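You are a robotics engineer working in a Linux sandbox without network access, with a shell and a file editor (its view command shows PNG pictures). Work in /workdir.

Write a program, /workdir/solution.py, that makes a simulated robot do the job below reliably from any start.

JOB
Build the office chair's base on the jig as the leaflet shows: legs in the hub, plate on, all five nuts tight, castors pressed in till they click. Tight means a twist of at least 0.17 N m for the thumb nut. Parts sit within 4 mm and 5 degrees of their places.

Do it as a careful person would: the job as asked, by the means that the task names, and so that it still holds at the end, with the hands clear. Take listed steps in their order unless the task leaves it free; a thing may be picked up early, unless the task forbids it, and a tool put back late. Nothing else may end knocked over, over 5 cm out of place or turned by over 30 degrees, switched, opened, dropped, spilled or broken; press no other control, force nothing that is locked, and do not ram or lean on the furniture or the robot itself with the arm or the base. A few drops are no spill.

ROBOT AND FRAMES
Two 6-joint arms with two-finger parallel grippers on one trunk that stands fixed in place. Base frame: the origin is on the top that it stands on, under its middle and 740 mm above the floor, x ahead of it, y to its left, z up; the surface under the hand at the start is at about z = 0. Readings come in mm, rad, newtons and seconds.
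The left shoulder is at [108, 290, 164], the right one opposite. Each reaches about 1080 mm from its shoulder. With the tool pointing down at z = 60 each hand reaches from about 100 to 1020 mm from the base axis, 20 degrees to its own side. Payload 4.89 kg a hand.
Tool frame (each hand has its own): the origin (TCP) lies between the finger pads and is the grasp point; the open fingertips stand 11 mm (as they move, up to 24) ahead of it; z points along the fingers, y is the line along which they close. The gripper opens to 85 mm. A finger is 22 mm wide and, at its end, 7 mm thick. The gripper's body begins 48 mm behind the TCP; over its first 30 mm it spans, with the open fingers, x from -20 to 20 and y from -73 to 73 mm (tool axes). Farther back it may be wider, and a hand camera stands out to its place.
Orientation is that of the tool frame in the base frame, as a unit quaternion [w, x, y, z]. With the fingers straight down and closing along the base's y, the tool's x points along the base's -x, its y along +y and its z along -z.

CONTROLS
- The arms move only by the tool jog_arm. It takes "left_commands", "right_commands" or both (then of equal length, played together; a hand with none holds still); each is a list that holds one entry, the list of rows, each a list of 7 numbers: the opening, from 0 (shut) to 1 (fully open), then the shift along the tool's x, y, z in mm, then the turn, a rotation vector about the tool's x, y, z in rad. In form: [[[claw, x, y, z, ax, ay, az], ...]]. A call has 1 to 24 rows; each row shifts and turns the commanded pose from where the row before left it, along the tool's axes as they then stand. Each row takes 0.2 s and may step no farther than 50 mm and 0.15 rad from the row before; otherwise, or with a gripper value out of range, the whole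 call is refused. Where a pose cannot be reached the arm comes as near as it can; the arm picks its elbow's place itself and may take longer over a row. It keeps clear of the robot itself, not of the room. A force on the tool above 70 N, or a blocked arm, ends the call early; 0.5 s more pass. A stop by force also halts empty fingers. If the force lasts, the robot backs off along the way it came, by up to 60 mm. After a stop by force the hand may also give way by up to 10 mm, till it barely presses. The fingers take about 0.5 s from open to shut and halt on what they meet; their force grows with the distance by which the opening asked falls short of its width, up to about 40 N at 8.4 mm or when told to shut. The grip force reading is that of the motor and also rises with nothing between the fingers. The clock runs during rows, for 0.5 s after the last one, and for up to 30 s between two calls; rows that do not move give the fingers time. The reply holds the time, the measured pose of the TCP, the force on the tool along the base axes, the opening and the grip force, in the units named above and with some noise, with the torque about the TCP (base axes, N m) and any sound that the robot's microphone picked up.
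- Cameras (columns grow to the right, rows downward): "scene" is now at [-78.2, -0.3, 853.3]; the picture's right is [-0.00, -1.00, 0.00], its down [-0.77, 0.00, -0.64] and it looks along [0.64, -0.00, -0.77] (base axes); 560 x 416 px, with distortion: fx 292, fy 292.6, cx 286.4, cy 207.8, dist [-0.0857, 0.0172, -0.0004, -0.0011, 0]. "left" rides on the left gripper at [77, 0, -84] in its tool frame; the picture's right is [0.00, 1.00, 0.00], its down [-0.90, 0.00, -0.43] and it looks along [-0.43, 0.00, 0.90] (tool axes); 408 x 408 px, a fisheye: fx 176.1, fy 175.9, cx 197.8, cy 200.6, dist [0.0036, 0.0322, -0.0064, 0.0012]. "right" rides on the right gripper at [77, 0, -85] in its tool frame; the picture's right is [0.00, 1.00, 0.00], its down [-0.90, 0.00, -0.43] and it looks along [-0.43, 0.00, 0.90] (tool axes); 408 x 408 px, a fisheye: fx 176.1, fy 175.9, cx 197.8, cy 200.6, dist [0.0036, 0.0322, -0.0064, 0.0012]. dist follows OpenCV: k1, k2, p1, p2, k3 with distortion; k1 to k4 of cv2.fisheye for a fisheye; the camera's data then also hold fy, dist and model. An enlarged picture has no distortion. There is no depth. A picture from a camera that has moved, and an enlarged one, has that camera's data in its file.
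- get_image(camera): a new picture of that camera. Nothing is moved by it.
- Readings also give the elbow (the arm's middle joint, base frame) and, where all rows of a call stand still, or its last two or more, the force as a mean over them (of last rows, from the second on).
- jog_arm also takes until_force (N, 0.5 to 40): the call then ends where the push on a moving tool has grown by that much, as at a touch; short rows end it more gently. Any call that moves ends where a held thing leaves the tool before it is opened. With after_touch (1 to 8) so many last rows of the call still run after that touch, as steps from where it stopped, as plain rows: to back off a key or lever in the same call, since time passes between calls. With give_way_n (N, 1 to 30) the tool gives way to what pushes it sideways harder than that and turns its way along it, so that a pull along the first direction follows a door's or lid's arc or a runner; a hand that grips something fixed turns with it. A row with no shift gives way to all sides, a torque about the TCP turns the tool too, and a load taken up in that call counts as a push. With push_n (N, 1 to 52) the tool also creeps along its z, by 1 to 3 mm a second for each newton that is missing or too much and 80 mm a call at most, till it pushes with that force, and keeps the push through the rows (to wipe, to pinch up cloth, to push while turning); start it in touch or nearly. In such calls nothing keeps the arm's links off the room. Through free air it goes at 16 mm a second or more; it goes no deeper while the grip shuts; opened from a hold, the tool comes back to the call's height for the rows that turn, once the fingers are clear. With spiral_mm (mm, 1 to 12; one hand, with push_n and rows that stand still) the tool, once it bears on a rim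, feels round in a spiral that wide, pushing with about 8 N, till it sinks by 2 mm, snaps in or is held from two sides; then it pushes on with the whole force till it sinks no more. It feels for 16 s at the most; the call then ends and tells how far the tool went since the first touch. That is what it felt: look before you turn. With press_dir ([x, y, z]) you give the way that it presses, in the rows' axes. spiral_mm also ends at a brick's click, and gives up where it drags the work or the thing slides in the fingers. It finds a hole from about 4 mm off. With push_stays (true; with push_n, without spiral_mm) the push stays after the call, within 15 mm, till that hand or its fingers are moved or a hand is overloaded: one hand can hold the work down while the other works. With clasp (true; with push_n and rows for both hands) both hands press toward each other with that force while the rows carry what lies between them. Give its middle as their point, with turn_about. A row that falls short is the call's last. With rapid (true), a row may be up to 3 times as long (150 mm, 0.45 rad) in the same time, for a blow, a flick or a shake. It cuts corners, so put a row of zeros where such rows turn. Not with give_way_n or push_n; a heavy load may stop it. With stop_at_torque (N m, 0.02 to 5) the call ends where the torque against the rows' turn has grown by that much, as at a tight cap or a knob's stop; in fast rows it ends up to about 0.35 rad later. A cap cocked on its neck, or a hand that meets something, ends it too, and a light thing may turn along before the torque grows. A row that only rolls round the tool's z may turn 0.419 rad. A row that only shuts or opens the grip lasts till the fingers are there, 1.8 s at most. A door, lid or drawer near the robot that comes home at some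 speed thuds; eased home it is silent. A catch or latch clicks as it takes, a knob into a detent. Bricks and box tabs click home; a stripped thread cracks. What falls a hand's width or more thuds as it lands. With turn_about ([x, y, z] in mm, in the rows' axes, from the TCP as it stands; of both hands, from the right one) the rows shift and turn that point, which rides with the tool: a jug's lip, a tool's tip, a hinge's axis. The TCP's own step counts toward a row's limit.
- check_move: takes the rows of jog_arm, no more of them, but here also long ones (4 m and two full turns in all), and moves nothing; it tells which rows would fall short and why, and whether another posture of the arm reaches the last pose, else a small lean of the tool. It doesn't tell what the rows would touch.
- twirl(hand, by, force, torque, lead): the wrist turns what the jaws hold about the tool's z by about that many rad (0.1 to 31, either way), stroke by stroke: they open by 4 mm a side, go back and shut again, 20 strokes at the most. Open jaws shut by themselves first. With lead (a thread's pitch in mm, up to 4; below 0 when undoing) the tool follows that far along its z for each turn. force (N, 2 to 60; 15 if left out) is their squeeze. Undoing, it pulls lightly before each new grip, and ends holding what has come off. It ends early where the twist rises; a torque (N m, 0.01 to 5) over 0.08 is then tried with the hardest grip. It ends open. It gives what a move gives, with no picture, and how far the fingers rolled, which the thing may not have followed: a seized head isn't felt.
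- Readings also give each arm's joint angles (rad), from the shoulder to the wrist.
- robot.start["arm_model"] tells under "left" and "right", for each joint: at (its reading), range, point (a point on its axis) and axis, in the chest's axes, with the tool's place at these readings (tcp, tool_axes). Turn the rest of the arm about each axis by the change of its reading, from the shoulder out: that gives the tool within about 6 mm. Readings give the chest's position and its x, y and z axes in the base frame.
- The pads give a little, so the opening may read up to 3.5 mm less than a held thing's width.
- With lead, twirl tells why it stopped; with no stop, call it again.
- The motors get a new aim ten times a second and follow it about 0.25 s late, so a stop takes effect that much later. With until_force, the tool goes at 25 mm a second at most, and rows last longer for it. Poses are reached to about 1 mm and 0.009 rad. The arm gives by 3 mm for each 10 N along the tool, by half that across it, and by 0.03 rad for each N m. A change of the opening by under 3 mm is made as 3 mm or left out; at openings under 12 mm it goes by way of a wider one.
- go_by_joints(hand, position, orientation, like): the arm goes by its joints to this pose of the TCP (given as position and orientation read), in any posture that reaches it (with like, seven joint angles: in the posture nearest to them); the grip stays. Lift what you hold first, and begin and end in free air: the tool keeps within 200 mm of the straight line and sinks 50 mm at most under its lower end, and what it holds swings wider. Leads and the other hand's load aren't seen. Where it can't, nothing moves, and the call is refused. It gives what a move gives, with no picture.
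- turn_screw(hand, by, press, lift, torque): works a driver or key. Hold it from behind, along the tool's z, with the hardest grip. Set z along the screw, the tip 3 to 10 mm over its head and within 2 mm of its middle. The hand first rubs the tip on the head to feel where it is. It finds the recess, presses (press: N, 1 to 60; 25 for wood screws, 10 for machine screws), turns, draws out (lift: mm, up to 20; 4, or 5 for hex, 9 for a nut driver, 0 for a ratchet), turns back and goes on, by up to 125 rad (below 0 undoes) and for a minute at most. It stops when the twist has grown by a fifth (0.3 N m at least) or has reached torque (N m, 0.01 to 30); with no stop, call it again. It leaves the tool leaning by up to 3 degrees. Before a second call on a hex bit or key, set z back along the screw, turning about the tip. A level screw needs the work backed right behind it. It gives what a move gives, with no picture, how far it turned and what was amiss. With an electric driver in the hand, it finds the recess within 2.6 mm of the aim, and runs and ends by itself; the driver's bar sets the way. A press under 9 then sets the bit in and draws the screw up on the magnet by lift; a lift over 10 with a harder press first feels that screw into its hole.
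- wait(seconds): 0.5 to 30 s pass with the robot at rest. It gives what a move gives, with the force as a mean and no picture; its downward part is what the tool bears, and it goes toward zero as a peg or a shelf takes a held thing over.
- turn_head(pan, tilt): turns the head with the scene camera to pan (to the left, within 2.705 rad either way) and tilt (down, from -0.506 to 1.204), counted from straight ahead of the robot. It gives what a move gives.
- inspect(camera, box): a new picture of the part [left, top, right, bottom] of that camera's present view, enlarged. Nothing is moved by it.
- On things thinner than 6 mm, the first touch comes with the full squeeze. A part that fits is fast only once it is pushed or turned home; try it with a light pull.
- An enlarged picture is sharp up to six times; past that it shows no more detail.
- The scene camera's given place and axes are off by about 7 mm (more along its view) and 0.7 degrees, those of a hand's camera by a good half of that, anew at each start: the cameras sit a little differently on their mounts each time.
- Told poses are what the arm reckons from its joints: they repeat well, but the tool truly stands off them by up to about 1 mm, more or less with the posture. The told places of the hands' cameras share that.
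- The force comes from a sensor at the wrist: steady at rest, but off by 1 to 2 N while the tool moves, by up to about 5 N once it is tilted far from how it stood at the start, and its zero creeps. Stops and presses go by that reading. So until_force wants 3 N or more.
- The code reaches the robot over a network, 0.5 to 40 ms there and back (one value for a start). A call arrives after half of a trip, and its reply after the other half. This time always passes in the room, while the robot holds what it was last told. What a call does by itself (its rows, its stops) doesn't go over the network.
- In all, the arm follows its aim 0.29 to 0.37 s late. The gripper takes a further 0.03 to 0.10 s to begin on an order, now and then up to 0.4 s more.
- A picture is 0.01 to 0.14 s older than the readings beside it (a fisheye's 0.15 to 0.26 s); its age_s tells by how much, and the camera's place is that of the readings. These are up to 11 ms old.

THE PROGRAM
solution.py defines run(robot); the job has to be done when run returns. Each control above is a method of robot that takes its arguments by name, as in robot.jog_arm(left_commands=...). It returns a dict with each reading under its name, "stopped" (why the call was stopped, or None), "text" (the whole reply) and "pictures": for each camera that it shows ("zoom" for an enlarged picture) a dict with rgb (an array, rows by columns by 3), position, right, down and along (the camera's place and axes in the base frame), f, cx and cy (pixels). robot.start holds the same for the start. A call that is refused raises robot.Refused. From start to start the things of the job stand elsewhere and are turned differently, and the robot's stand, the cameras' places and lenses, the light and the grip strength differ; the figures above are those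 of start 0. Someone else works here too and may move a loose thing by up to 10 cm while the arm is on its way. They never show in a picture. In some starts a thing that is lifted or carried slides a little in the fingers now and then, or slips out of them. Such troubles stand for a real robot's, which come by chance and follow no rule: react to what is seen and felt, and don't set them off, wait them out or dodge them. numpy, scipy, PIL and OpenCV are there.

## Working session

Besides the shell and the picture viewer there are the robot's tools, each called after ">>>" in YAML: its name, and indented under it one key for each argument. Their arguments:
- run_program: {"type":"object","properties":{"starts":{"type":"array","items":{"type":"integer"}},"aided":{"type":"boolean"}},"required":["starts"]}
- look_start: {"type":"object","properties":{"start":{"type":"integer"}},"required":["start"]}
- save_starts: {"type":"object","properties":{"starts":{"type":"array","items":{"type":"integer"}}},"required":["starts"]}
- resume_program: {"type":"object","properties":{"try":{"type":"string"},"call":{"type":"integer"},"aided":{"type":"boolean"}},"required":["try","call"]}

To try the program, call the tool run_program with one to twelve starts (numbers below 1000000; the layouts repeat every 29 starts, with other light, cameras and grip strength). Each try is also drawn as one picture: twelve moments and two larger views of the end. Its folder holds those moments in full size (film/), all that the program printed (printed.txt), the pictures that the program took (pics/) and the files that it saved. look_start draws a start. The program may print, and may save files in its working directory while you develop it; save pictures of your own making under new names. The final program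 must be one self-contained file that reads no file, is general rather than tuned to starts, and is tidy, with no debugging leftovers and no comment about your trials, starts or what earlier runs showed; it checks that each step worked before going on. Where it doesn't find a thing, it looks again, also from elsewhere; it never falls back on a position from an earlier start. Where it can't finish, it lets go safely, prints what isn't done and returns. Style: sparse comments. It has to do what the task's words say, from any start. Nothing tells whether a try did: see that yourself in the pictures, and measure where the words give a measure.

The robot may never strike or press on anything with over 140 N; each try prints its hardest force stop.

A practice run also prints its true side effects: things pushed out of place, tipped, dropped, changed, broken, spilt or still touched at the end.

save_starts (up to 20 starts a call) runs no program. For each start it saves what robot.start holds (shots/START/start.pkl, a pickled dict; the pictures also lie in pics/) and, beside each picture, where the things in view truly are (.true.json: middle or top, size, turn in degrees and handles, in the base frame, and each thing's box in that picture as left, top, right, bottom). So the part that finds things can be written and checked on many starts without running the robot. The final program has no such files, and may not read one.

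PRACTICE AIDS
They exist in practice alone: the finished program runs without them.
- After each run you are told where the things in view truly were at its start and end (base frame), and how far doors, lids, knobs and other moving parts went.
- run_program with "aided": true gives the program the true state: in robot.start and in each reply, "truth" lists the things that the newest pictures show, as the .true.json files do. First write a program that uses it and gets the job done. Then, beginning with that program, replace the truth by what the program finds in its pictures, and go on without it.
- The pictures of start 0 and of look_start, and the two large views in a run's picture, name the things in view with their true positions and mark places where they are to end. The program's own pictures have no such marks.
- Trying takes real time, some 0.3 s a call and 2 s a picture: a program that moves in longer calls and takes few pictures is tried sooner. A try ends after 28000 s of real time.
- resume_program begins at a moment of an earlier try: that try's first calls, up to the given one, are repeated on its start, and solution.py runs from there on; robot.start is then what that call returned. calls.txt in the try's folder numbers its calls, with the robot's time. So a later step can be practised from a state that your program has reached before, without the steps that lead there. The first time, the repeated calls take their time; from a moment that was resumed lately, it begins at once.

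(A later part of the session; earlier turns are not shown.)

```bash
cd /workdir/dev; cat src/f_bench.py src/g_grasps.py
```

```text
# ---------------------------------------------------------------- finding things

def resting(shape, up):
    """The pose in which a shape lies on the plane z = 0 with this side up, its centre over the origin."""
    pose = frame((0, 0, 0), Rotation.align_vectors([[0, 0, 1]], [up])[0].as_matrix())
    x, y, _ = carry(pose, shape.centre)
    return shift(-x, -y, -carry(pose, shape.corners)[:, 2].min()) @ pose


def about(point, *turns):
    return [shift(*point) @ pose @ shift(*np.negative(point)) for pose in itertools.chain(*turns)]


@dataclass(eq=False)
class Kind:
    """How a kind of part is looked for. It may lie with any of ups on top, and is laid down with the first steady ones."""
    name: str
    shape: Shape
    count: int
    colour: str
    area: float
    bridge: int
    ups: list
    steady: int
    headings: range
    lookalikes: list
    span: float
    step: float
    distance: float


LEGS = Kind("leg", LEG, count=5, colour="dark", area=3500, bridge=4, span=48, step=6, distance=260,
            ups=[(-0.168, 0, 0.986), (1, 0, 0), (-0.04, 1, 0), (-0.04, -1, 0), (0.1, 0, -1)], steady=5, headings=range(0, 360, 4),
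            lookalikes=[shift(x) for x in range(-36, 37, 3)])
PLATES = Kind("clamp plate", PLATE, count=1, colour="brass", area=3500, bridge=4, span=40, step=4, distance=220,
              ups=[(0, 0, 1)], steady=1, headings=range(0, 72, 6), lookalikes=[turn("z", angle) for angle in range(-36, 36)])
NUTS = Kind("thumb nut", NUT, count=5, colour="red", area=120, bridge=1, span=12, step=1.5, distance=170,
            ups=[(0, 0, 1), (0, 0, -1), (1, 0, 0)], steady=3, headings=range(0, 360, 15),
            lookalikes=[turn("z", angle) for angle in range(-20, 25, 5)])
CASTORS = Kind("castor", CASTOR, count=5, colour="dark", area=900, bridge=7, span=28, step=4, distance=200,
               ups=[(0, 1, 0), (0, -1, 0), *circle((0, 0, 0), "y", 1, np.arange(0, 360, 30))[1]], steady=2, headings=range(0, 360, 15),
               lookalikes=about(AXLE, (turn("y", angle) @ turn("z", flip) for angle in range(0, 360, 4) for flip in (0, 180))))
KINDS = {kind.shape: kind for kind in (LEGS, PLATES, NUTS, CASTORS)}
TABLE = np.array([(-470, 290), (-620, 645)])
CELL = 2.5
SURE, CERTAIN = 0.48, 0.78


class Bench:
    """The robot's latest readings, and where everything is."""

    def __init__(self, robot):
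        self.robot, self.reading, self.clicked = robot, robot.start, False
        self.lenses = robot.start["pictures"]
        self.arms = self.left, self.right = Arm(self, "left"), Arm(self, "right")
        self.room, self.jig, self.hub, self.leaflet = (Thing(shape, np.eye(4)) for shape in (ROOM, JIG, HUB, LEAFLET))
        self.things = [self.room, self.jig, self.hub, self.leaflet, Thing(MAST, np.eye(4))]

    def call(self, control, **arguments):
        try:
            reply = getattr(self.robot, control)(**arguments)
        except self.robot.Refused as refusal:
            raise Trouble(f"{control} was refused: {refusal}") from refusal
        self.reading = {**self.reading, **reply}
        for sound in re.findall("snap|click|pop", str(reply.get("heard"))):
            self.clicked = sound != "pop"
        return reply

    def body(self):
        return np.vstack([arm.body() for arm in self.arms])

    def nearer_arm(self, point):
        return self.left if point[1] > 0 else self.right

    def loose(self, kind=None):
        return [thing for thing in self.things if thing.loose and (kind is None or thing.shape is kind.shape)]

    def missing(self, kind):
        return kind.count - sum(thing.shape is kind.shape for thing in self.things)

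    def around(self, thing=None):
        """What may hide the thing."""
        return [other for other in self.things if other is not thing and other.shape not in (ROOM, MAST)]

    def set_hub(self, pose):
        self.hub.pose = shift(*pose[:2, 3], HUB_TOP) @ turn("z", heading(pose))
        self.jig.pose = self.room.pose = self.hub.pose @ shift(z=-HUB_TOP)

    def find_jig(self):
        pictures = [Picture(data, np.eye(4), self.body()) for data in self.lenses.values()]
        for _ in range(3):
            guesses = search(JIG, [shift(690) @ turn("z", angle) for angle in range(-32, 33, 8)], pictures, 240, 12, count=6)
            guesses = [fit(JIG, pose, pictures, (20, 20, 0.1, 0.1, 0.1, 8), (20, 12, 8)).pose @ shift(z=HUB_TOP) for pose in guesses]
            found = [fit(HUB, pose, [picture], (15, 15, 0.1, 0.1, 0.1, 3), (16, 10, 6)) for pose in guesses for picture in pictures]
            pose, share, _ = likeliest(found)
            if share > 0.55:
                self.set_hub(pose)
                return self.find_leaflet(pictures)
            pictures = [Picture(self.call("inspect", camera="scene", box=[110, 60, 450, 320])["pictures"]["zoom"], np.eye(4), self.body())]
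            pictures += [arm.picture() for arm in self.arms]
        raise Trouble("the jig was not found")

    def find_leaflet(self, pictures):
        poses = [self.jig.pose @ shift(-260) @ turn("z", angle) for angle in range(-24, 25, 3)]
        pose = search(LEAFLET, poses, pictures, 200, 10)[0]
        self.leaflet.pose = fit(LEAFLET, pose, pictures, (10, 10, 0.1, 0.1, 0.1, 2), (14, 10, 7)).pose

    def calibrate(self, arm):
        """Finds how the hand's camera sits on its mount, from views of the hub from all round."""
        top, pictures = self.hub.pose[:3, 3], []
        views = [(0, 0, roll, aside) for roll, aside in ((0, 0), (100, 50), (170, -40), (-100, 50), (0, -70), (0, 70))]
        views += [(side, 30, 0, 0) for side in (90, 180, 270)]
        poses = []
        for side, tilt, roll, aside in views:
            options = np.array([shift(*top) @ turn("z", side) @ turn("y", tilt + more) @ turn("z", roll - side) @ DOWN @ shift(-77, aside, -back)
                                for more in (0, -15, 15) for back in (135, 180, 230)])
            poses += list(options[arm.clearance(options, 85, self.things) > 8][:1])
        if len(poses) < 4:
            raise Trouble(f"the {arm.side} camera cannot be brought over the hub")
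        arm.claw, arm.mount, tops = 1.0, np.eye(4), []
        for pose in sorted(poses, key=lambda pose: arm.solve(pose[None])[0][0, 5]):
            arm.travel(pose)
            picture = arm.picture(self.hub.pose[:3, 3], 100)
            guess = search(HUB, [self.hub.pose @ turn("z", angle) for angle in (-6, -3, 0, 3, 6)], [picture], 30, 3)[0]
            seen = fit(HUB, guess, [picture], (5, 5, 4, 0.1, 0.1, 3)).pose
            if not pictures:
                self.set_hub(seen)
            pictures.append(picture)
            tops.append(carry(inv(picture.told), seen[:3, 3]))

        def misses(numbers):
            seen = [carry(picture.told @ twist(numbers[:6]), top) for picture, top in zip(pictures, tops)]
            return np.r_[np.ravel(seen - np.r_[numbers[6:], HUB_TOP]), numbers[:3] / 4, np.degrees(numbers[3:6]) / 0.5]

        numbers = least_squares(misses, np.r_[np.zeros(6), top[:2]], loss="soft_l1").x
        for picture in pictures:
            picture.mount = twist(numbers[:6])
        pose = frame((*numbers[6:], HUB_TOP), self.hub.pose[:3, :3])
        pose, share, _ = fit(HUB, pose, pictures, (8, 8, 0.3, 0.05, 0.05, 2), (4, 2.5, 1.5, 0.8, 0.8),
                             pivot=pose, mount_slack=(4, 4, 4, 0.5, 0.5, 0.5))
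        if share < 0.6:
            raise Trouble(f"the {arm.side} camera does not show the hub clearly")
        arm.mount = pictures[0].mount
        self.set_hub(pose)

    def ground(self, points):
        """The height of what is fixed under each point."""
        heights = np.arange(0.0, 100)
        columns = np.c_[np.repeat(points[:, :2], len(heights), axis=0), np.tile(heights, len(points)), np.zeros(len(heights) * len(points))]
        inside = gap(columns, [thing for thing in self.things if not thing.loose and thing.shape is not LEAFLET], 1.0) <= 0
        return (inside.reshape(len(points), -1) * heights).max(1)

    def possible(self, shape, pose, scenery):
        """Whether a part has room to be there."""
        inside = gap(placed(pose, shape.skin()), [self.room, *(thing for thing in scenery if not thing.loose)], 1.0) < -5
        return inside.mean() < 0.2 and gap(np.r_[carry(pose, shape.centre), 0][None], scenery)[0] > 2

    def recognise(self, kind, point, pictures, scenery):
        """The best fit of this kind of part near a point, in any way that it can lie."""
        grounds = self.ground(np.vstack([point, circle(point, "z", 0.7 * kind.shape.radius, np.arange(0, 360, 60))[0]]))
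        rests = [resting(kind.shape, up) for up in kind.ups]
        poses = [shift(*point[:2], height) @ turn("z", angle) @ rest for height in np.unique(6 * np.round(grounds / 6))
                 for rest in rests for angle in kind.headings]
        slack = (5, 5, 5, 5, 5, 10) if len(pictures) > 1 else (5, 5, 0.04 * kind.shape.radius, 4, 4, 10)
        found = [fit(kind.shape, pose, pictures, slack, kind.step * np.array([1.5, 1, 0.5, 0.25]), scenery)
                 for pose in search(kind.shape, poses, pictures, kind.span, kind.step, scenery, count=6)]
        best = likeliest(found).pose
        found += [fit(kind.shape, pose, pictures, slack, (2.5, 1.5, 1), scenery)
                  for pose in search(kind.shape, best @ np.array(kind.lookalikes), pictures, 1.5, 1.5, scenery)]
        return likeliest([each for each in found if self.possible(kind.shape, each.pose, scenery)] + [Fit(best, 0.0, -np.inf)])

    def patches(self, picture):
        """A map of the table from one picture: its cells' places, which are in view, and their colours."""
        cells = box(*(np.arange(*ends, CELL) for ends in TABLE), [18]).reshape(len(np.arange(*TABLE[0], CELL)), -1, 3)
        cells = carry(self.jig.pose, cells)
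        seen = unit(picture.eye - cells)[..., 2] > 0.55
        seen[seen] = picture.shows(cells[seen], [self.leaflet], skin=-12)
        seen = cv2.erode(seen.astype(np.uint8), np.ones((9, 9))) > 0
        image = sample(picture.smooth(1)[0], picture.project(cells)) ** 2 + 0.01
        bare = seen & (norm(cells[..., :2] - self.hub.pose[:2, 3], axis=2) > 270)
        red, green, blue = np.moveaxis(image / np.median(image[bare if bare.sum() > 500 else ...].reshape(-1, 3), axis=0), -1, 0)
        light = cv2.morphologyEx(np.float32(blue * seen), cv2.MORPH_CLOSE, cv2.getStructuringElement(cv2.MORPH_ELLIPSE, (29, 29)))
        colours = {"red": red > 1.55 * green, "brass": (green > 1.5 * blue) & (red < 1.5 * green) & (green < 1.15),
                   "dark": (green < 0.66 * light.clip(1)) & (red < 1.25 * green) & (blue > 0.75 * green)}
        return cells, seen, {kind: seen & (cv2.morphologyEx((colours[kind.colour] & seen).astype(np.uint8), cv2.MORPH_CLOSE,
                                                            np.ones((kind.bridge,) * 2)) > 0) for kind in KINDS.values()}

    def survey(self, arm):
        """Brings the loose things up to date with what the hand's camera sees from where it is."""
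        picture = arm.picture()
        cells, seen, colours = self.patches(picture)

        def tint(thing):
            """How much of the thing's outline has its colour; nan where little of it shows."""
            near = seen & (norm(cells - thing.centre, axis=2) < 2 * thing.shape.radius)
            near[near] = thing.hides(cells[near], picture.eye, 1.5)
            near[near] = picture.shows(cells[near], self.around(thing))
            return colours[KINDS[thing.shape]][near].mean() if near.sum() * CELL ** 2 > KINDS[thing.shape].area else np.nan

        for thing in self.loose():
            if thing is not arm.load and tint(thing) < 0.5:
                if fit(thing.shape, thing.pose, [picture], (2, 2, 1, 1, 1, 2), (4, 3), self.around(thing)).share < SURE:
                    self.things.remove(thing)
        for kind in KINDS.values():
            tried = []
            while self.missing(kind) and len(tried) < 6:
                point = self.blob(kind, picture, cells, colours[kind], tried)
                if point is None:
                    break
                pose, share, _ = self.recognise(kind, point, [arm.picture(point, kind.shape.radius + kind.span)], self.around())
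                thing = Thing(kind.shape, pose, loose=True)
                if share > CERTAIN or share > SURE and tint(thing) > 0.5:
                    self.things.append(thing)
                else:
                    tried.append(point)

    def blob(self, kind, picture, cells, mask, tried):
        """The middle of a patch of this kind's colour that nothing known accounts for."""
        mask = mask.copy()
        for thing in self.around():
            if thing.shape is HUB or thing.shape in KINDS and KINDS[thing.shape].colour == kind.colour:
                mask[mask] = ~thing.hides(cells[mask], picture.eye, -6)
        for point in tried:
            mask &= norm(cells - point, axis=2) > 0.8 * kind.span
        mask = cv2.morphologyEx(mask.astype(np.uint8), cv2.MORPH_OPEN, np.ones((3, 3) if kind is NUTS else (5, 5)))
        count, labels, stats, _ = cv2.connectedComponentsWithStats(mask)
        if count == 1 or stats[1:, cv2.CC_STAT_AREA].max() * CELL ** 2 < kind.area:
            return None
        patch = cells[labels == 1 + np.argmax(stats[1:, cv2.CC_STAT_AREA])]
        point = patch[np.argmax(norm(patch - patch.mean(0), axis=1))]
        for reach in (1.8, 1.1, 0.9):
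            point = patch[norm(patch - point, axis=1) < reach * kind.shape.radius].mean(0)
        return point


# ---------------------------------------------------------------- grasps and plans

REGRASP_COST = 6.0
FLATS = 48.0


@dataclass(eq=False)
class Grasp:
    pose: np.ndarray
    width: float
    cost: float


def pinches(contact, width, reach, tilt, cost=0.0, turned_cost=0.0):
    """The two grasps, half a turn apart, that close along the y of contact with the fingertips reach beyond it."""
    pose = contact @ turn("y", tilt) @ shift(z=reach - fingertip(width))
    return [Grasp(pose, width, cost), Grasp(pose @ turn("z", 180), width, cost + turned_cost)]


def leg_grasps():
    for x, z, width, cost in ((112, -11, 47.3, 0), (135, -8, 45.4, 1), (158, -5, 43.4, 3)):
        for tilt in range(-50, 60, 10):
            yield from pinches(shift(x, 0, z) @ DOWN, width, 10, tilt, cost + abs(tilt) / 25, turned_cost=2)
    for (roll, width), tilt in itertools.product(((90, 37.5), (-90, 37.5), (180, 46.3)), (-55, -45, -30, 0, 30, 45)):
        yield from pinches(shift(124, 0, -14.3) @ turn("y", -6.9) @ turn("x", roll) @ DOWN, width, 10, tilt, 1)
    yield from pinches(shift(245, 0, 4) @ DOWN, 35.6, 12, 90, 1)


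def plate_grasps():
    for angle, tilt in itertools.product(range(0, 180, 18), range(-48, 60, 12)):
        reach = (5.7 - 11 * np.sin(np.radians(abs(tilt)))) / np.cos(np.radians(tilt))
        yield from pinches(turn("z", angle) @ shift(z=10) @ DOWN, 55, reach, tilt, abs(tilt) / 12)


def nut_grasps():
    for angle, tilt in itertools.product(np.arange(0, 180, 22.5), (0, -20, 20, -40, 40, -55, 55, -90, 90, 180)):
        cost = 0.5 * (tilt != 0) + 0.5 * (angle % 45 == 0)
        yield from pinches(turn("z", angle) @ shift(z=15) @ DOWN, 24, 8 if tilt == 0 else 3, tilt, cost)
    for angle, tilt in itertools.product(np.arange(0, 180, 22.5), (-125, 125)):
        yield from pinches(turn("z", angle) @ shift(z=6.6) @ DOWN, 24, 5.5, tilt, 1)
    for angle, aside in itertools.product(range(0, 180, 15), (-5, 5)):
        yield from pinches(turn("z", angle) @ shift(aside, 0, 15) @ DOWN, 24, 1, 0, 4)


def castor_grasps():
    for tilt in range(-180, 180, 15):
        yield from pinches(shift(12, 0, 35) @ DOWN, FLATS, 14, tilt, turned_cost=1)
        yield from pinches(shift(20, 0, 29) @ turn("z", 90) @ DOWN, 57, 12, tilt, 1)
        for slope in (35, 55, 80):
            yield from pinches(shift(*AXLE) @ turn("y", slope) @ shift(1.75) @ turn("z", 90) @ DOWN, 53.5, 12, tilt, 2.5)
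    for tilt in (-55, -50):
        yield from pinches(shift(12, 0, 35) @ DOWN, FLATS, 14, tilt, turned_cost=1)
    for slope, tilt in itertools.product(range(0, 165, 15), (-90, 90)):
        yield from pinches(shift(*AXLE) @ turn("y", slope) @ shift(1.75) @ turn("z", 90) @ DOWN, 53.5, -8, tilt, 4)
    for slope, side, tilt in itertools.product((-60, -45, -30, 90), (-1, 1), (0, 30, 55, 125, 150, 180)):
        yield from pinches(shift(*AXLE) @ turn("y", slope) @ shift(0, 21 * side) @ turn("z", 90) @ DOWN, 53.5, 4, side * tilt, 6)


def leaflet_grasps():
    for y, tilt in itertools.product(range(-160, 161, 40), (-30, 0, 30)):
        yield from pinches(shift(-152.5, y, 263) @ turn("y", -30.2) @ turn("z", 90) @ DOWN, 26, 25, tilt, abs(y) / 50 + abs(tilt) / 30)


def fitting(shape, grasps):
    """Those grasps in which the opened hand keeps clear of the part itself."""
    part = [Thing(shape, np.eye(4))]
    return [grasp for grasp in grasps if all(
        gap(placed(grasp.pose @ shift(z=-back), hand_balls(grasp.width + PLAY)), part).min() > 0.9 for back in (0, 12, 25))]


GRASPS = {shape: fitting(shape, grasps()) for shape, grasps in (
    (LEG, leg_grasps), (PLATE, plate_grasps), (NUT, nut_grasps), (CASTOR, castor_grasps), (LEAFLET, leaflet_grasps))}
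Place = namedtuple("Place", "pose base cost", defaults=(None, 0.0))
Move = namedtuple("Move", "cost thing arm grasp place")


def without(things, unwanted):
    return [thing for thing in things if thing is not unwanted]


def awkwardness(arm, poses, grasps, things):
    """For each pose of a part and each grasp, the cost of taking it from there or of putting it there."""
    tools = np.array(poses)[:, None] @ np.array([grasp.pose for grasp in grasps]).reshape(-1, 4, 4)
    slant = 180 - lean(tools)
    gaps = np.where(slant < 78, 8.0, -np.inf)
    widths = np.broadcast_to([grasp.width for grasp in grasps], gaps.shape)
    roll = np.zeros(gaps.shape)
    for back, up in ((0, 0), (BACK, 0), (0, BACK), (BACK / 2, 0), (0, BACK / 2)):
        for width in np.unique(widths):
            chosen = (widths == width) & (gaps > 0.5)
            if chosen.any():
                moved = shift(z=up) @ tools[chosen] @ shift(z=-back)
                gaps[chosen] = np.minimum(gaps[chosen], arm.clearance(moved, width + PLAY, things, most=8.0))
                roll[chosen] = np.maximum(roll[chosen], abs(arm.solve(moved)[0][:, 5]))
    return np.where((gaps > 0.5) & (roll < 2.96), (slant / 40) ** 2 + 10 / gaps.clip(0.5) - 1.25 + 8 * (roll - 2.55).clip(0), np.inf)


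def plan(arms, things, parts, goals, stops, dislikes):
    """The first move of the cheapest way to get one of the parts to a goal; it may be taken anew at the stops."""
    grasps, places = GRASPS[parts[0].shape], goals + stops
    own = np.array([[grasp.cost + dislikes[arm, grasp] for grasp in grasps] for arm in arms])
    take = own + [[awkwardness(arm, [part.pose], grasps, without(things, part))[0] for arm in arms] for part in parts]
    put = np.full((len(places), *own.shape), np.inf)
    for k, arm in enumerate(arms):
        useful = np.flatnonzero((take[:, k].min(0) < np.inf) | bool(stops and take.min() < np.inf))
        put[:, k, useful] = awkwardness(arm, [place.pose for place in places], [grasps[g] for g in useful],
                                        things if len(parts) > 1 else without(things, parts[0]))
    put += np.array([place.cost for place in places])[:, None, None]
    onward = np.r_[np.zeros(len(goals)), np.full(len(stops), np.inf)]
    for _ in range(3):
        in_hand = (put + onward[:, None, None]).min(0)
        onward[len(goals):] = (put[len(goals):] + own + in_hand).min((1, 2)) + REGRASP_COST
    costs = take[:, None] + put + onward[:, None, None]
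    t, p, k, g = np.unravel_index(np.argmin(costs), costs.shape)
    return Move(costs[t, p, k, g], parts[t], arms[k], grasps[g], places[p])
```

```bash
cd /workdir/dev; cat src/e_arm.py; sed -n 225,262p src/h_job.py
```

```text
# ---------------------------------------------------------------- the arms

TOOL_LENGTH = 242.0
JOINT_LOW = np.array([-2.2, -1.2, 0.25, 0.25, 0.4, -3.0])
JOINT_HIGH = np.array([1.5, 1.7, 2.65, 3.0, np.pi - 0.4, 3.0])
PLAY = 12.0
BACK = 50.0
HOME = (-0.05, -0.35, 1.75, 1.4, np.pi / 2, 0)
CAMERA = frame((77, 0, -84.5), [[0, -0.9026, -0.4305], [1, 0, 0], [0, -0.4305, 0.9026]])


def fingertip(width):
    """How far the fingertips stand ahead of the TCP at an opening."""
    return np.sqrt(57.15 ** 2 - (width / 2 - 4.9) ** 2) - 32


def hand_balls(width):
    """The gripper and its camera as balls (x, y, z, radius) in the tool frame."""
    half, tip = width / 2, fingertip(width)
    finger = [(x, half + 3.7, tip - z, 3.7) for x in (-7.5, 0, 7.5) for z in (3.5, 10, 17, 24, 31)]
    finger += [(x, half + 9.5, tip - z, 3.7) for x in (-4, 4) for z in (11, 19, 27)]
    finger += [(x, half + y, tip - z, r) for x in (-6, 6) for y, z, r in ((10, 38, 8), (17, 45, 9), (24, 52, 10))]
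    finger += [(0, 0.55 * half + 30, tip - 72, 21), (0, 59, -62 - 0.62 * half, 11), (0, 0.3 * half + 12, -68, 21), (0, 42, -92, 24)]
    body = [(0, 0, -105, 42), (0, 0, -145, 46), (0, 0, -190, 46), (79, 0, -97, 25), (53, 0, -115, 16)]
    body += [(-43, y, z, 14.5) for y in (-5, 5) for z in (-91, -112)]
    return np.vstack([finger, np.array(finger) * (1, -1, 1, 1), body])


def spin(axis, angles):
    return Rotation.from_rotvec(np.outer(angles, np.eye(3)["xyz".index(axis)])).as_matrix()


class Linkage:
    """One arm's kinematics. The left arm is the mirror image of the right."""

    def __init__(self, side):
        self.mirror = np.diag([1.0, -1.0 if side == "left" else 1.0, 1.0, 1.0])
        self.shoulder = np.array([60.0, -420.0, 164.0])

    def _points(self, q):
        def out(angle, length):
            return length * np.c_[np.sin(angle), 0 * angle, np.cos(angle)]
        elbow = out(q[:, 1], 425)
        wrist = elbow + out(q[:, 1] + q[:, 2], 392)
        return elbow, wrist, wrist + out(q[:, 1] + q[:, 2] - q[:, 3] + np.pi / 2, 100) + (0, 134, 0)

    def forward(self, q):
        swing = spin("z", q[:, 0])
        poses = np.tile(np.eye(4), (len(q), 1, 1))
        poses[:, :3, :3] = (swing @ spin("y", q[:, 1] + q[:, 2] - q[:, 3]) @ spin("x", np.pi / 2 - q[:, 4])
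                            @ DOWN[:3, :3] @ spin("z", q[:, 5]))
        poses[:, :3, 3] = self.shoulder + (swing @ self._points(q)[2][..., None])[..., 0] + TOOL_LENGTH * poses[:, :3, 2]
        return self.mirror @ poses @ self.mirror

    def solve(self, poses):
        """Joint angles for a stack of tool poses, and which of them lie within the joints' ranges."""
        poses = self.mirror @ poses @ self.mirror
        x, y, z = (poses[:, :3, 3] - TOOL_LENGTH * poses[:, :3, 2] - self.shoulder).T
        radius = np.maximum(np.hypot(x, y), 135)
        q1 = np.arctan2(y, x) - np.arcsin(134 / radius)
        local = spin("z", -q1) @ poses[:, :3, :3]
        pitch, roll = np.arctan2(-local[:, 0, 2], -local[:, 2, 2]), np.arcsin(np.clip(-local[:, 1, 2], -1, 1))
        out, up = np.sqrt(radius ** 2 - 134 ** 2) - 100 * np.cos(pitch), z + 100 * np.sin(pitch)
        q3 = np.arccos(np.clip((out ** 2 + up ** 2 - 425 ** 2 - 392 ** 2) / (2 * 425 * 392), -1, 1))
        q2 = np.arctan2(out, up) - np.arctan2(392 * np.sin(q3), 425 + 392 * np.cos(q3))
        rest = DOWN[:3, :3] @ spin("x", roll) @ spin("y", -pitch) @ local
        q = np.c_[q1, q2, q3, q2 + q3 - pitch, np.pi / 2 + roll, np.arctan2(rest[:, 1, 0], rest[:, 0, 0])]
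        return q, np.all((q > JOINT_LOW) & (q < JOINT_HIGH), axis=1)

    def balls(self, q):
        """The links as balls (x, y, z, radius), for a stack of joint angles."""
        elbow, wrist, hand = self._points(q)
        y = np.array([0, 1, 0])
        links = [(k * elbow + 138 * y, 52) for k in np.linspace(0.3, 0.75, 7)] + [(0.93 * elbow + 138 * y, 86)]
        links += [(elbow + k * y, 62) for k in (10, 60)] + [(0.87 * elbow + 0.13 * wrist + 7 * y, 58)]
        links += [(elbow + k * (wrist - elbow) + 7 * y, 42) for k in np.linspace(0.25, 0.9, 6)]
        links += [(wrist - 5 * y, 62)] + [(wrist + k * y, 46) for k in (60, 134)] + [(hand, 50), (1.5 * hand - 0.5 * (wrist + 134 * y), 42)]
        centres = np.stack([centre for centre, _ in links], 1) @ np.swapaxes(spin("z", q[:, 0]), 1, 2) + self.shoulder
        return np.dstack([carry(self.mirror, centres), np.tile([radius for _, radius in links], (len(q), 1))])


def placed(pose, balls):
    centres = carry(pose, balls[:, :3])
    return np.concatenate([centres, np.broadcast_to(balls[:, 3:], (*centres.shape[:-1], 1))], -1)


def gap(balls, things, most=25.0):
    """How far each ball is from the nearest thing, up to most."""
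    gaps = np.full(len(balls), most)
    reach = balls[:, 3] + most
    for thing in things:
        corners = carry(thing.pose, thing.shape.corners)
        near = np.flatnonzero(balls[:, 2] - reach < corners[:, 2].max())
        for k in (1, 0):
            near = near[abs(balls[near, k] - balls[near, k].clip(corners[:, k].min(), corners[:, k].max())) < reach[near]]
        if len(near):
            distance = thing.shape.distance(carry(inv(thing.pose), balls[near, :3]), reach[near])
            gaps[near] = np.minimum(gaps[near], distance - balls[near, 3])
    return gaps


def between(a, b, shares):
    step = untwist(inv(a) @ b)
    return np.array([a @ twist(share * step) for share in shares])


def detours(start, end, clear):
    """Ways between two postures, from trees of clear steps grown at random from both."""
    chance, trees = np.random.default_rng(0), ([[start]], [[end]])
    for k in range(300):
        own, other = trees[k % 2], trees[1 - k % 2]
        way = own[chance.integers(len(own))]
        q = way[-1] + chance.normal(0, 0.25, 6) + (0, -0.1, 0, -0.1, 0, 0)
        if clear([way[-1], q]):
            own.append([*way, q])
            way = own[-1] + min(other, key=lambda way: norm(way[-1] - q))[::-1]
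            yield way[::-1] if k % 2 else way


class Arm(Linkage):
    """Moves one arm, and knows what it holds."""

    def __init__(self, bench, side):
        super().__init__(side)
        self.bench, self.side = bench, side
        self.aim, self.claw = self.pose, 1.0
        self.mount = np.eye(4)
        self.parked = Thing(PARKED, self.mirror)
        self.load, self.hold, self.grasp = None, None, None

    def read(self, name):
        return self.bench.reading[f"{self.side}_{name}"]

    @property
    def pose(self):
        w, x, y, z = self.read("orientation")
        return frame(self.read("position"), Rotation.from_quat([x, y, z, w]).as_matrix())

    @property
    def joints(self):
        return np.delete(self.read("joint angles"), 2)

    @property
    def width(self):
        return float(np.clip(self.read("gripper_width"), 0, 85))

    @property
    def holding(self):
        return self.load is not None and self.width > self.grasp.width / 2

    @property
    def other(self):
        return next(arm for arm in self.bench.arms if arm is not self)

    def body(self):
        return np.vstack([self.balls(self.joints[None])[0], placed(self.pose, hand_balls(self.width))])

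    def clearance(self, poses, width, things, load=None, most=25.0):
        """The least gap at each tool pose, the links' gaps counting half; minus infinity where it is out of reach."""
        q, reached = self.solve(poses)
        hand = hand_balls(width) if load is None else np.vstack([hand_balls(width), load])
        gaps = np.where(reached, most, -np.inf)
        for balls, share in ((self.balls(q[reached]) + (0, 0, 0, 4), 0.5), (placed(poses[reached], hand), 1.0)):
            found = share * gap(balls.reshape(-1, 4), [*things, self.other.parked], most / share)
            gaps[reached] = np.minimum(gaps[reached], found.reshape(balls.shape[:2]).min(1))
        return gaps

    def jog(self, poses, rest=0, **options):
        """Plays one row to each pose and then some rows at rest; gives the reason if it was stopped."""
        poses = [self.aim, *poses]
        poses += [poses[-1]] * rest
        rows = [[self.claw, *map(float, untwist(inv(a) @ b))] for a, b in zip(poses, poses[1:])]
        for first in range(0, len(rows), 24):
            stopped = self.bench.call("jog_arm", **{f"{self.side}_commands": [rows[first:first + 24]]}, **options)["stopped"]
            if stopped:
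                break
        distance, angle = apart(poses[-1], self.pose)
        astray = stopped or {"push_n", "give_way_n"} & set(options) or distance > 2.5 or angle > 1.2
        self.aim = self.pose if astray else between(poses[-1], self.pose, [0.5])[0]
        return stopped

    def line(self, goal, stride=20.0, rest=0, **options):
        distance, angle = apart(self.aim, goal)
        count = int(max(distance / stride, angle / 5)) + 1
        return self.jog(between(self.aim, goal, np.arange(1, count + 1) / count), rest, **options)

    def press(self, force, poses=(), **options):
        """Pushes straight down, at rest or on the way through some poses."""
        return self.jog(poses, rest=0 if len(poses) else 6, push_n=force, press_dir=[-float(value) for value in self.aim[2, :3]], **options)

    def weigh(self):
        """The upward force on the tool at rest."""
        self.jog([], rest=3)
        return self.read("ft_force")[2]

    def grip(self, width):
        self.claw = float(np.clip(width / 85, 0, 1))
        self.jog([], rest=1)

    def back_off(self):
        self.line(self.aim @ shift(z=-BACK), stride=12, rest=2)

    def let_go(self):
        thing, self.load = self.load, None
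        thing.pose = self.pose @ self.hold
        self.grip(max(self.width, self.grasp.width) + PLAY)
        self.back_off()
        return thing

    def check_load(self):
        if not self.holding:
            raise Trouble(f"the {self.side} hand has lost its load")

    def route(self, goal):
        """Tool poses for a clear way to the goal: an arc if there is one, else a way round."""
        things = [thing for thing in self.bench.things if thing is not self.load]
        load = None if self.load is None else placed(self.hold, self.load.shape.skin())
        width = max(self.width, 85 * self.claw)
        start, end = self.solve(np.array([self.aim, goal]))[0].clip(JOINT_LOW + 1e-3, JOINT_HIGH - 1e-3)
        ends = self.forward(np.array([start, end]))
        at_ends = self.clearance(ends, width, things, load)

        def clear(way, room):
            poses = self.forward(np.vstack([self._stretch(a, b)[0] for a, b in zip(way, way[1:])]))
            gone = norm(poses[:, None, :3, 3] - ends[:, :3, 3], axis=2)
            return np.all(self.clearance(poses, width, things, load) >= np.minimum(room, (at_ends + room / 120 * gone).min(1) - 1.5))

        raised = np.array([0, -1, 0, -1, 0, 0])
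        arcs = [[start, start + a * raised, end + b * raised, end]
                for a, b in sorted(itertools.product((0, 0.08, 0.18, 0.32, 0.5), repeat=2), key=sum)]
        for room in (18, 6):
            way = next((way for way in itertools.chain(arcs, detours(start, end, lambda way: clear(way, room))) if clear(way, room)), None)
            if way is not None:
                return [pose for a, b in zip(way, way[1:]) if abs(a - b).max() > 1e-6 for pose in self.forward(self._stretch(a, b)[1])]
        raise Trouble(f"the {self.side} arm has no clear way")

    def _stretch(self, a, b):
        """Joint angles from a to b: close together for checking, and one to a row, eased at both ends."""
        poses = self.forward(np.linspace(a, b, 21))
        steps = np.array([apart(first, second) for first, second in zip(poses, poses[1:])]).max(0) * 20
        size = max(steps[0] / (32 if self.load else 42), steps[1] / 7.5, abs(a - b).max() / 0.16)
        count = int(size) + 3
        pace = np.minimum(1, np.minimum(np.arange(count) + 1, count - np.arange(count)) / 2.5)
        return np.linspace(a, b, int(3 * size) + 3)[1:], a + np.outer(np.cumsum(pace) / pace.sum(), b - a)

    def travel(self, goal):
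        """Through free air to the goal, and to rest there."""
        self.other.make_way()
        stopped = self.jog(self.route(goal), rest=2)
        if not stopped and apart(self.aim, goal)[0] > 0.5:
            stopped = self.line(goal, rest=2)
        if stopped:
            raise Trouble(f"the {self.side} arm was stopped: {stopped}")

    def make_way(self):
        home = self.forward(np.array([HOME]))[0]
        if apart(self.pose, home)[0] > 30 and self.jog(self.route(home)):
            raise Trouble(f"the {self.side} arm could not make way")

    def regard(self, point, distance, tilt=0, unlike=None):
        """Brings the camera this far from the point, at about this tilt and on another side than unlike, if it can."""
        views = [(a, t, r, d) for t in (0, 15, 30, 45) for a in range(0, 360 if t else 1, 45)
                 for r in range(0, 360, 45) for d in (1, 1.3, 1.7)]
        poses = np.array([shift(*point) @ turn("z", a) @ turn("y", t) @ turn("z", r) @ DOWN @ shift(-77, 0, 84.5 - d * distance)
                          for a, t, r, d in views])
        eyes = carry(poses, CAMERA[:3, 3])
        tilts, distances = np.array(views)[:, [1, 3]].T
        costs = norm((self.solve(poses)[0] - self.joints) * (2, 2, 2, 1, 1, 0.6), axis=1) + abs(tilts - tilt) / 12 + 6 * distances
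        if unlike is not None:
            costs += 100 * (unit(eyes - point) @ unit(unlike - point) > np.cos(np.radians(24)))
        costs[self.clearance(poses, 85, self.bench.things) < 12] = np.inf
        for k in np.argsort(costs)[:np.sum(costs < np.inf)]:
            if not any(thing.hides(point[None] + (0, 0, 25), eyes[k])[0] for thing in self.bench.things if thing.shape is LEAFLET):
                self.claw = 1.0
                self.travel(poses[k])
                return True
        return False

    def picture(self, point=None, radius=0.0):
        """The hand camera's whole view, or the part around a point, enlarged."""
        if point is None:
            data = self.bench.call("get_image", camera=self.side)["pictures"][self.side]
        else:
            lens = self.bench.lenses[self.side]
            x, y, z = carry(inv(self.pose @ CAMERA @ self.mount), point)
            middle = (lens["cx"], lens["cy"]) + lens["f"] * np.arctan2(np.hypot(x, y), z) * unit([x, y])
            half = np.clip(lens["f"] * np.arctan(radius / norm([x, y, z])), 34, 130)
            middle = middle.clip(half, len(lens["rgb"]) - half)
            corners = [int(value) for value in np.r_[middle - half, middle + half]]
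            data = self.bench.call("inspect", camera=self.side, box=corners)["pictures"]["zoom"]
        return Picture(data, self.mount, self.bench.body())
                return
        arm.line(shift(z=18) @ arm.aim)
        raise Trouble("the thumb nut does not catch the thread")

    def press_home(self, arm):
        """Presses the held castor ever harder, until it has clicked or the fingers slip; tells whether it is fast."""
        bench, top, free = self.bench, arm.pose[2, 3], arm.weigh()
        for force in range(16, 53, 4):
            arm.press(force)
            if bench.clicked or arm.pose[2, 3] < top - 15:
                break
        arm.press(2)
        return bench.clicked or self.holds_fast(arm, free)

    def twirl(self, arm, angle):
        """Turns the nut between the fingers until it resists or has made this angle; gives why it stopped."""
        rolled, stopped = 0.0, None
        while not stopped and rolled < abs(angle) - 1:
            reply = self.bench.call("twirl", hand=arm.side, by=float(np.sign(angle) * min(31, abs(angle) - rolled)),
                                    lead=float(np.sign(angle)), torque=TORQUE if angle > 0 else 2 * TORQUE)
            rolled, stopped = rolled + max(abs(reply.get("fingers rolled", 0)), 1), reply["stopped"]
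        arm.aim = arm.pose
        arm.grip(24 + PLAY)
        arm.back_off()
        return stopped or ""

    def tighten(self, nut, seat):
        """Runs the nut down its stud to the torque, and sees that it has come down on the plate."""
        bench = self.bench
        nut.pose = seat @ shift(z=np.clip((inv(seat) @ nut.pose)[2, 3], 0, THREAD)) @ turn("z", heading(inv(seat) @ nut.pose))
        grasps = [grasp for grasp in GRASPS[NUT] if lean(grasp.pose) > 179 and grasp.cost < 1]
        costs = [awkwardness(arm, [nut.pose], grasps, without(bench.things, nut))[0]
                 + norm(arm.solve(nut.pose @ np.array([grasp.pose for grasp in grasps]))[0] - arm.joints, axis=1) / 4
                 for arm in bench.arms]
        k, g = np.unravel_index(np.argmin(costs), np.shape(costs))
        if costs[k][g] == np.inf:
            raise Trouble("no hand gets straight over the thumb nut")
        arm = bench.arms[k]
```

```bash
cd /workdir/dev; cat src/a_geometry.py src/b_shapes.py src/c_models.py
```

```text
"""Builds the office chair's base on the jig: legs, clamp plate, thumb nuts, castors.

Lengths are in mm and poses are 4 x 4 matrices in the robot's base frame. Parts are found by fitting
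edge models to the pictures, and every grasp and path is checked against a model of the bench.
"""
import contextlib
import itertools
import re
from collections import Counter, namedtuple
from dataclasses import dataclass

import cv2
import numpy as np
from scipy.optimize import least_squares
from scipy.spatial import ConvexHull
from scipy.spatial.transform import Rotation


class Trouble(Exception):
    """A step did not work."""


# ---------------------------------------------------------------- geometry

def shift(x=0.0, y=0.0, z=0.0):
    pose = np.eye(4)
    pose[:3, 3] = x, y, z
    return pose


def turn(axis, degrees):
    i, j = {"x": (1, 2), "y": (2, 0), "z": (0, 1)}[axis]
    c, s = np.cos(np.radians(degrees)), np.sin(np.radians(degrees))
    pose = np.eye(4)
    pose[i, i], pose[i, j], pose[j, i], pose[j, j] = c, -s, s, c
    return pose


def frame(position, rotation):
    pose = shift(*position)
    pose[:3, :3] = rotation
    return pose


def twist(vector):
    return frame(vector[:3], Rotation.from_rotvec(vector[3:]).as_matrix())


def untwist(pose):
    return np.r_[pose[:3, 3], Rotation.from_matrix(pose[:3, :3]).as_rotvec()]


def carry(pose, points):
    """Points (n, 3) moved by a pose, or by each of a stack of poses."""
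    points = np.asarray(points, float)
    moved = points @ np.swapaxes(pose[..., :3, :3], -1, -2)
    return moved + (pose[..., :3, 3] if points.ndim == 1 else pose[..., None, :3, 3])


def unit(vector):
    vector = np.asarray(vector, float)
    return vector / np.maximum(np.linalg.norm(vector, axis=-1, keepdims=True), 1e-9)


def heading(pose):
    return np.degrees(np.arctan2(pose[1, 0], pose[0, 0]))


def lean(pose):
    return np.degrees(np.arccos(np.clip(pose[..., 2, 2], -1, 1)))


def apart(a, b):
    """Distance and angle in degrees between two poses."""
    step = untwist(inv(a) @ b)
    return np.linalg.norm(step[:3]), np.degrees(np.linalg.norm(step[3:]))


inv = np.linalg.inv
norm = np.linalg.norm
DOWN = turn("y", 180)


# ---------------------------------------------------------------- shapes

def box(x, y, z):
    return np.array(list(itertools.product(x, y, z)), float)


def circle(centre, axis, radius, angles):
    """Points on a circle about a coordinate axis, with their outward directions."""
    k = "xyz".index(axis)
    outward = np.zeros((len(angles), 3))
    outward[:, (k + 1) % 3], outward[:, (k + 2) % 3] = np.cos(np.radians(angles)), np.sin(np.radians(angles))
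    return np.asarray(centre, float) + radius * outward, outward


def drum(centre, axis, radius, ends, sides=16):
    along = np.eye(3)["xyz".index(axis)]
    rim = circle(centre, axis, radius, np.arange(sides) * 360 / sides)[0]
    return np.vstack([rim + end * along for end in ends])


class Shape:
    """Convex solids for hiding and clearance, and the edges that show in a picture."""

    def __init__(self, spacing=4.0):
        self.spacing = spacing
        self.solids, self.tubes = [], []
        self.corners, self.edges = np.zeros((0, 3)), np.zeros((0, 9))

    def solid(self, points):
        hull = ConvexHull(points)
        self.solids.append((np.unique(hull.equations.round(5), axis=0), hull.min_bound, hull.max_bound))
        self.corners = np.vstack([self.corners, hull.points[hull.vertices]])
        self.centre = (self.corners.min(0) + self.corners.max(0)) / 2
        self.radius = norm(self.corners - self.centre, axis=1).max()
        return self

    def _samples(self, a, b):
        count = max(1, round(norm(b - a) / self.spacing))
        points = a + (b - a) * ((np.arange(count) + 0.5) / count)[:, None]
        return np.c_[points, np.tile(unit(b - a), (count, 1)), np.zeros((count, 3))]

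    def line(self, *points, bright=(0, 0, 0)):
        """bright points to the lighter side where that is known."""
        points = np.array(points, float)
        rows = np.vstack([self._samples(a, b) for a, b in zip(points, points[1:])])
        rows[:, 6:] = bright
        self.edges = np.vstack([self.edges, rows])

    def ring(self, centre, axis, radius, span=(0, 360), bright=0):
        """bright is 1 where the outside is known to be the lighter side, -1 for the inside."""
        turns = (span[1] - span[0]) / 360
        count = round(turns * max(12, 2 * np.pi * radius / self.spacing))
        points, outward = circle(centre, axis, radius, span[0] + 360 * turns * (np.arange(count) + 0.5) / count)
        tangents = np.cross(np.eye(3)["xyz".index(axis)], outward)
        self.edges = np.vstack([self.edges, np.c_[points, tangents, bright * outward]])

    def tube(self, a, b, radius, arc=(0, 0, 0)):
        """A round outline; where it is not a whole tube, arc points from the axis to its chord, in radii."""
        self.tubes.append((self._samples(np.array(a, float), np.array(b, float)), radius, np.array(arc)))

    def skin(self):
        """Points on the surface, as balls of no size."""
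        points = np.vstack([self.corners[::1 + len(self.corners) // 60], self.edges[::1 + len(self.edges) // 60, :3]])
        return np.c_[points, np.zeros(len(points))]

    def hides(self, points, eye, skin=0.5):
        rays = eye - points
        hidden = np.zeros(len(points), bool)
        for planes, _, _ in self.solids:
            height = points @ planes[:, :3].T + planes[:, 3] + skin
            rate = rays @ planes[:, :3].T + 1e-9
            crossing = -height / rate
            enter = np.where(rate < 0, crossing, 0).max(1).clip(0)
            hidden |= enter < np.where(rate > 0, crossing, 1).min(1).clip(None, 1)
        return hidden

    def outline(self, eye):
        """Rows of point, tangent and lighter side for the edges seen from eye, in the shape's frame."""
        rows = [self.edges]
        for samples, radius, arc in self.tubes:
            sight = eye - samples[0, :3]
            sight -= samples[0, 3:6] * (sight @ samples[0, 3:6])
            cosine = min(radius / max(norm(sight), 1e-6), 1.0)
            for side in (-1, 1):
                offset = cosine * unit(sight) + side * np.sqrt(1 - cosine ** 2) * np.cross(samples[0, 3:6], unit(sight))
                if offset @ arc >= arc @ arc:
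                    rows.append(samples + np.r_[radius * offset, np.zeros(6)])
        rows = np.vstack(rows)
        return rows[~self.hides(rows[:, :3], eye)]

    def distance(self, points, reach):
        """A lower bound of the distance to the surface, below zero inside; looked at up to reach."""
        distance = np.full(len(points), np.inf)
        near = np.flatnonzero(norm(points - self.centre, axis=1) < self.radius + reach)
        for planes, low, high in self.solids:
            outside = norm(np.maximum(low - points[near], points[near] - high).clip(0), axis=1)
            close = outside < reach[near]
            gap = (points[near[close]] @ planes[:, :3].T + planes[:, 3]).max(1)
            gap = np.where(gap > 0, np.maximum(gap, outside[close]), gap)
            distance[near[close]] = np.minimum(distance[near[close]], gap)
        return distance


# ---------------------------------------------------------------- the parts and the bench

FIFTHS = [turn("z", 72 * k) for k in range(5)]
HUB_TOP = 62.0
STUD = turn("z", 36) @ shift(57.3)
SOCKET = shift(253.1, 0, 20.7)
AXLE = np.array([20.0, 0.0, 35.0])


def leg_shape():
    """In the hub's frame, as mounted along x."""
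    shape = Shape(5)
    cuts = [(38.8, 18.5, 0, -39), (75.8, 12, 0, -39), (93.3, 24, 1.9, -29.4), (240.8, 17.75, 13.3, -5.1)]
    keel = [(38.8, 18.5, -39), (75.8, 12, -39), (93.3, 15.8, -37.5), (240.8, 9.5, -13.2)]
    sections = [np.vstack([box([x], [-half, half], [top, foot]), box([x], [-narrow, narrow], [low])])
                for (x, half, top, foot), (_, narrow, low) in zip(cuts, keel)]
    for pair in zip(sections, sections[1:]):
        shape.solid(np.vstack(pair))
    socket = SOCKET[:3, 3]
    shape.solid(drum(socket, "z", 17.8, (-27, 0)))
    shape.ring(socket, "z", 17.8)
    shape.ring(socket, "z", 5.6, bright=1)
    shape.tube(socket - (0, 0, 20), socket, 17.8)
    shape.line((38.8, -18.5, 0), (38.8, 18.5, 0))

    def deck(x, y):
        return x, y, np.interp(x, (93.3, 240.8), (1.9, 13.3))

    for side in (-1, 1):
        shape.line(*[(x, side * half, top) for x, half, top, _ in cuts])
        shape.line(*[(x, side * half, foot) for x, half, _, foot in cuts])
        shape.line(*[(x, side * narrow, low) for x, narrow, low in keel[1:]])
        shape.line((38.8, side * 18.5, 0), (38.8, side * 18.5, -39))
        shape.line(deck(98.2, side * 15), deck(228.3, side * 15), bright=(0, side, 0))
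        for near in 98.2 + 33.08 * np.arange(4):
            far = near + 30.88
            shape.line(deck(near, side * 2), deck(near, side * 13), bright=(-1, 0, 0))
            shape.line(deck(far, side * 2), deck(far, side * 13), bright=(1, 0, 0))
    return shape


def plate_shape():
    shape = Shape(5)
    shape.solid(drum((0, 0, 0), "z", 74, (0, 3), 30)).solid(drum((0, 0, 0), "z", 28, (3, 17)))
    shape.ring((0, 0, 3), "z", 74)
    shape.ring((0, 0, 17), "z", 28)
    shape.ring((0, 0, 17), "z", 25)
    for fifth in FIFTHS:
        shape.ring(carry(fifth @ STUD, (0, 0, 3)), "z", 3.5)
    return shape


def nut_shape():
    shape = Shape(2)
    shape.solid(drum((0, 0, 0), "z", 11.6, (9.5, 21))).solid(drum((0, 0, 0), "z", 6.7, (0, 9.5)))
    angles = np.arange(33) * 360 / 32
    lobes = circle((0, 0, 0), "z", 11.75 + 0.55 * np.cos(np.radians(8 * angles))[:, None], angles)[0]
    for height in (9.5, 21):
        shape.line(*(lobes + (0, 0, height)))
    shape.ring((0, 0, 0), "z", 6.7)
    shape.tube((0, 0, 0), (0, 0, 9.5), 6.7)
    return shape


def castor_shape():
    """From the collar's seat, z toward the wheels and y along their axle."""
    shape = Shape(3)
    hood = circle(AXLE, "y", 28.5, np.linspace(93, 242, 7))[0]
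    for side in (-1, 1):
        across = np.array([0, side, 0])
        shape.solid(np.vstack([drum(AXLE, "y", 25, (12 * side, 17 * side), 20), drum(AXLE, "y", 23.2, (7.4 * side, 24 * side), 20)]))
        shape.ring(AXLE + 24 * across, "y", 23.3, bright=-1)
        shape.ring(AXLE + 24 * across, "y", 17.6, bright=1)
        shape.ring(AXLE + 22 * across, "y", 28.5, (93, 242))
        shape.ring(AXLE + 7.4 * across, "y", 23.1, (-80, 80))
        shape.tube(AXLE + 9.5 * across, AXLE + 21.5 * across, 24.8)
    shape.solid(np.vstack([hood + (0, 22, 0), hood - (0, 22, 0)]))
    shape.tube(AXLE - (0, 22, 0), AXLE + (0, 22, 0), 28.5, arc=(hood[[0, -1]].mean(0) - AXLE) / 28.5)
    for end in (*hood[[0, -1]], *circle(AXLE, "y", 26, (93, 242))[0]):
        shape.line(end - (0, 22, 0), end + (0, 22, 0))
    shape.solid(drum((0, 0, 0), "z", 5.5, (-22, 0), 10)).solid(drum((0, 0, 0), "z", 8.4, (0, 33), 10))
    shape.tube((0, 0, -19), (0, 0, 0), 5.5)
    shape.tube((0, 0, 2), (0, 0, 26), 8.3)
    for height, radius in ((-22, 3.8), (2, 8.3)):
        shape.ring((0, 0, height), "z", radius)
    return shape


def hub_shape():
    """From the middle of its top."""
    shape = Shape(4)
    shape.solid(drum((0, 0, 0), "z", 74, (-HUB_TOP, -40), 20))
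    shape.solid(np.vstack([carry(fifth, box([38.3], [-19.2, 19.2], [-40, 0])) for fifth in FIFTHS]))
    shape.ring((0, 0, -3.8), "z", 23.1)
    for k, fifth in enumerate(FIFTHS):
        shape.line(*carry(fifth, [(72.8, -13.3, 0), (38.3, -19.2, 0), (38.3, 19.2, 0), (72.8, 13.3, 0)]))
        shape.ring((0, 0, 0), "z", 74, (72 * k + 10.4, 72 * k + 61.6))
        wedge = np.vstack([circle((0, 0, 0), "z", 74, np.linspace(10.4, 61.6, 5))[0],
                           circle((0, 0, 0), "z", 42.8, [26.6, 45.4])[0]])
        shape.solid(carry(fifth, np.vstack([wedge, wedge - (0, 0, 40)])))
        shape.solid(carry(fifth @ STUD, drum((0, 0, 0), "z", 3, (0, 10), 6)))
    return shape


def jig_shape():
    """The board, its five blocks and the strip beside it, from the table under the hub."""
    shape = Shape(12)
    shape.solid(np.vstack([carry(fifth, box([-218], [-150, 150], [0, 12])) for fifth in FIFTHS]))
    for fifth in FIFTHS:
        shape.solid(carry(fifth, box([206, 241], [-20, 20], [12, 47])))
        shape.line(*carry(fifth, [(-218, -140, 12), (-218, 140, 12)]))
    return shape.solid(box([-223, 156], [316, 354], [0, 28.5]))


def leaflet_shape():
    """The leaflet on its stand, from the middle of its lower edge."""
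    shape = Shape(14)
    shape.solid(np.vstack([box([0, -3], [-210, 210], [4]), box([-151, -154], [-210, 210], [263])]))
    shape.solid(box([-190, 0], [-210, 210], [0, 4]))
    shape.line((0, -210, 4), (-151, -210, 263), (-151, 210, 263), (0, 210, 4), (0, -210, 4))
    shape.line((-20, -210, 4), (-190, -210, 4), (-190, 210, 4), (-20, 210, 4))
    for side in (-131, 131):
        shape.solid(np.vstack([box([-180, 0], [side - 1, side + 1], [4]), box([-122], [side - 1, side + 1], [205])]))
        shape.line((-40, side + np.sign(side), 4), (-180, side + np.sign(side), 4))
    return shape


LEG, PLATE, NUT, CASTOR = leg_shape(), plate_shape(), nut_shape(), castor_shape()
HUB, JIG, LEAFLET = hub_shape(), jig_shape(), leaflet_shape()
ROOM = Shape().solid(box([-2000, 2000], [-2000, 2000], [-100, 0])).solid(box([-2000, 2000], [-900, -630], [0, 2000]))
MAST = Shape().solid(box([-160, 20], [-60, 60], [0, 950]))
PARKED = Shape().solid(box([270, 510], [-480, -235], [365, 700]))
```

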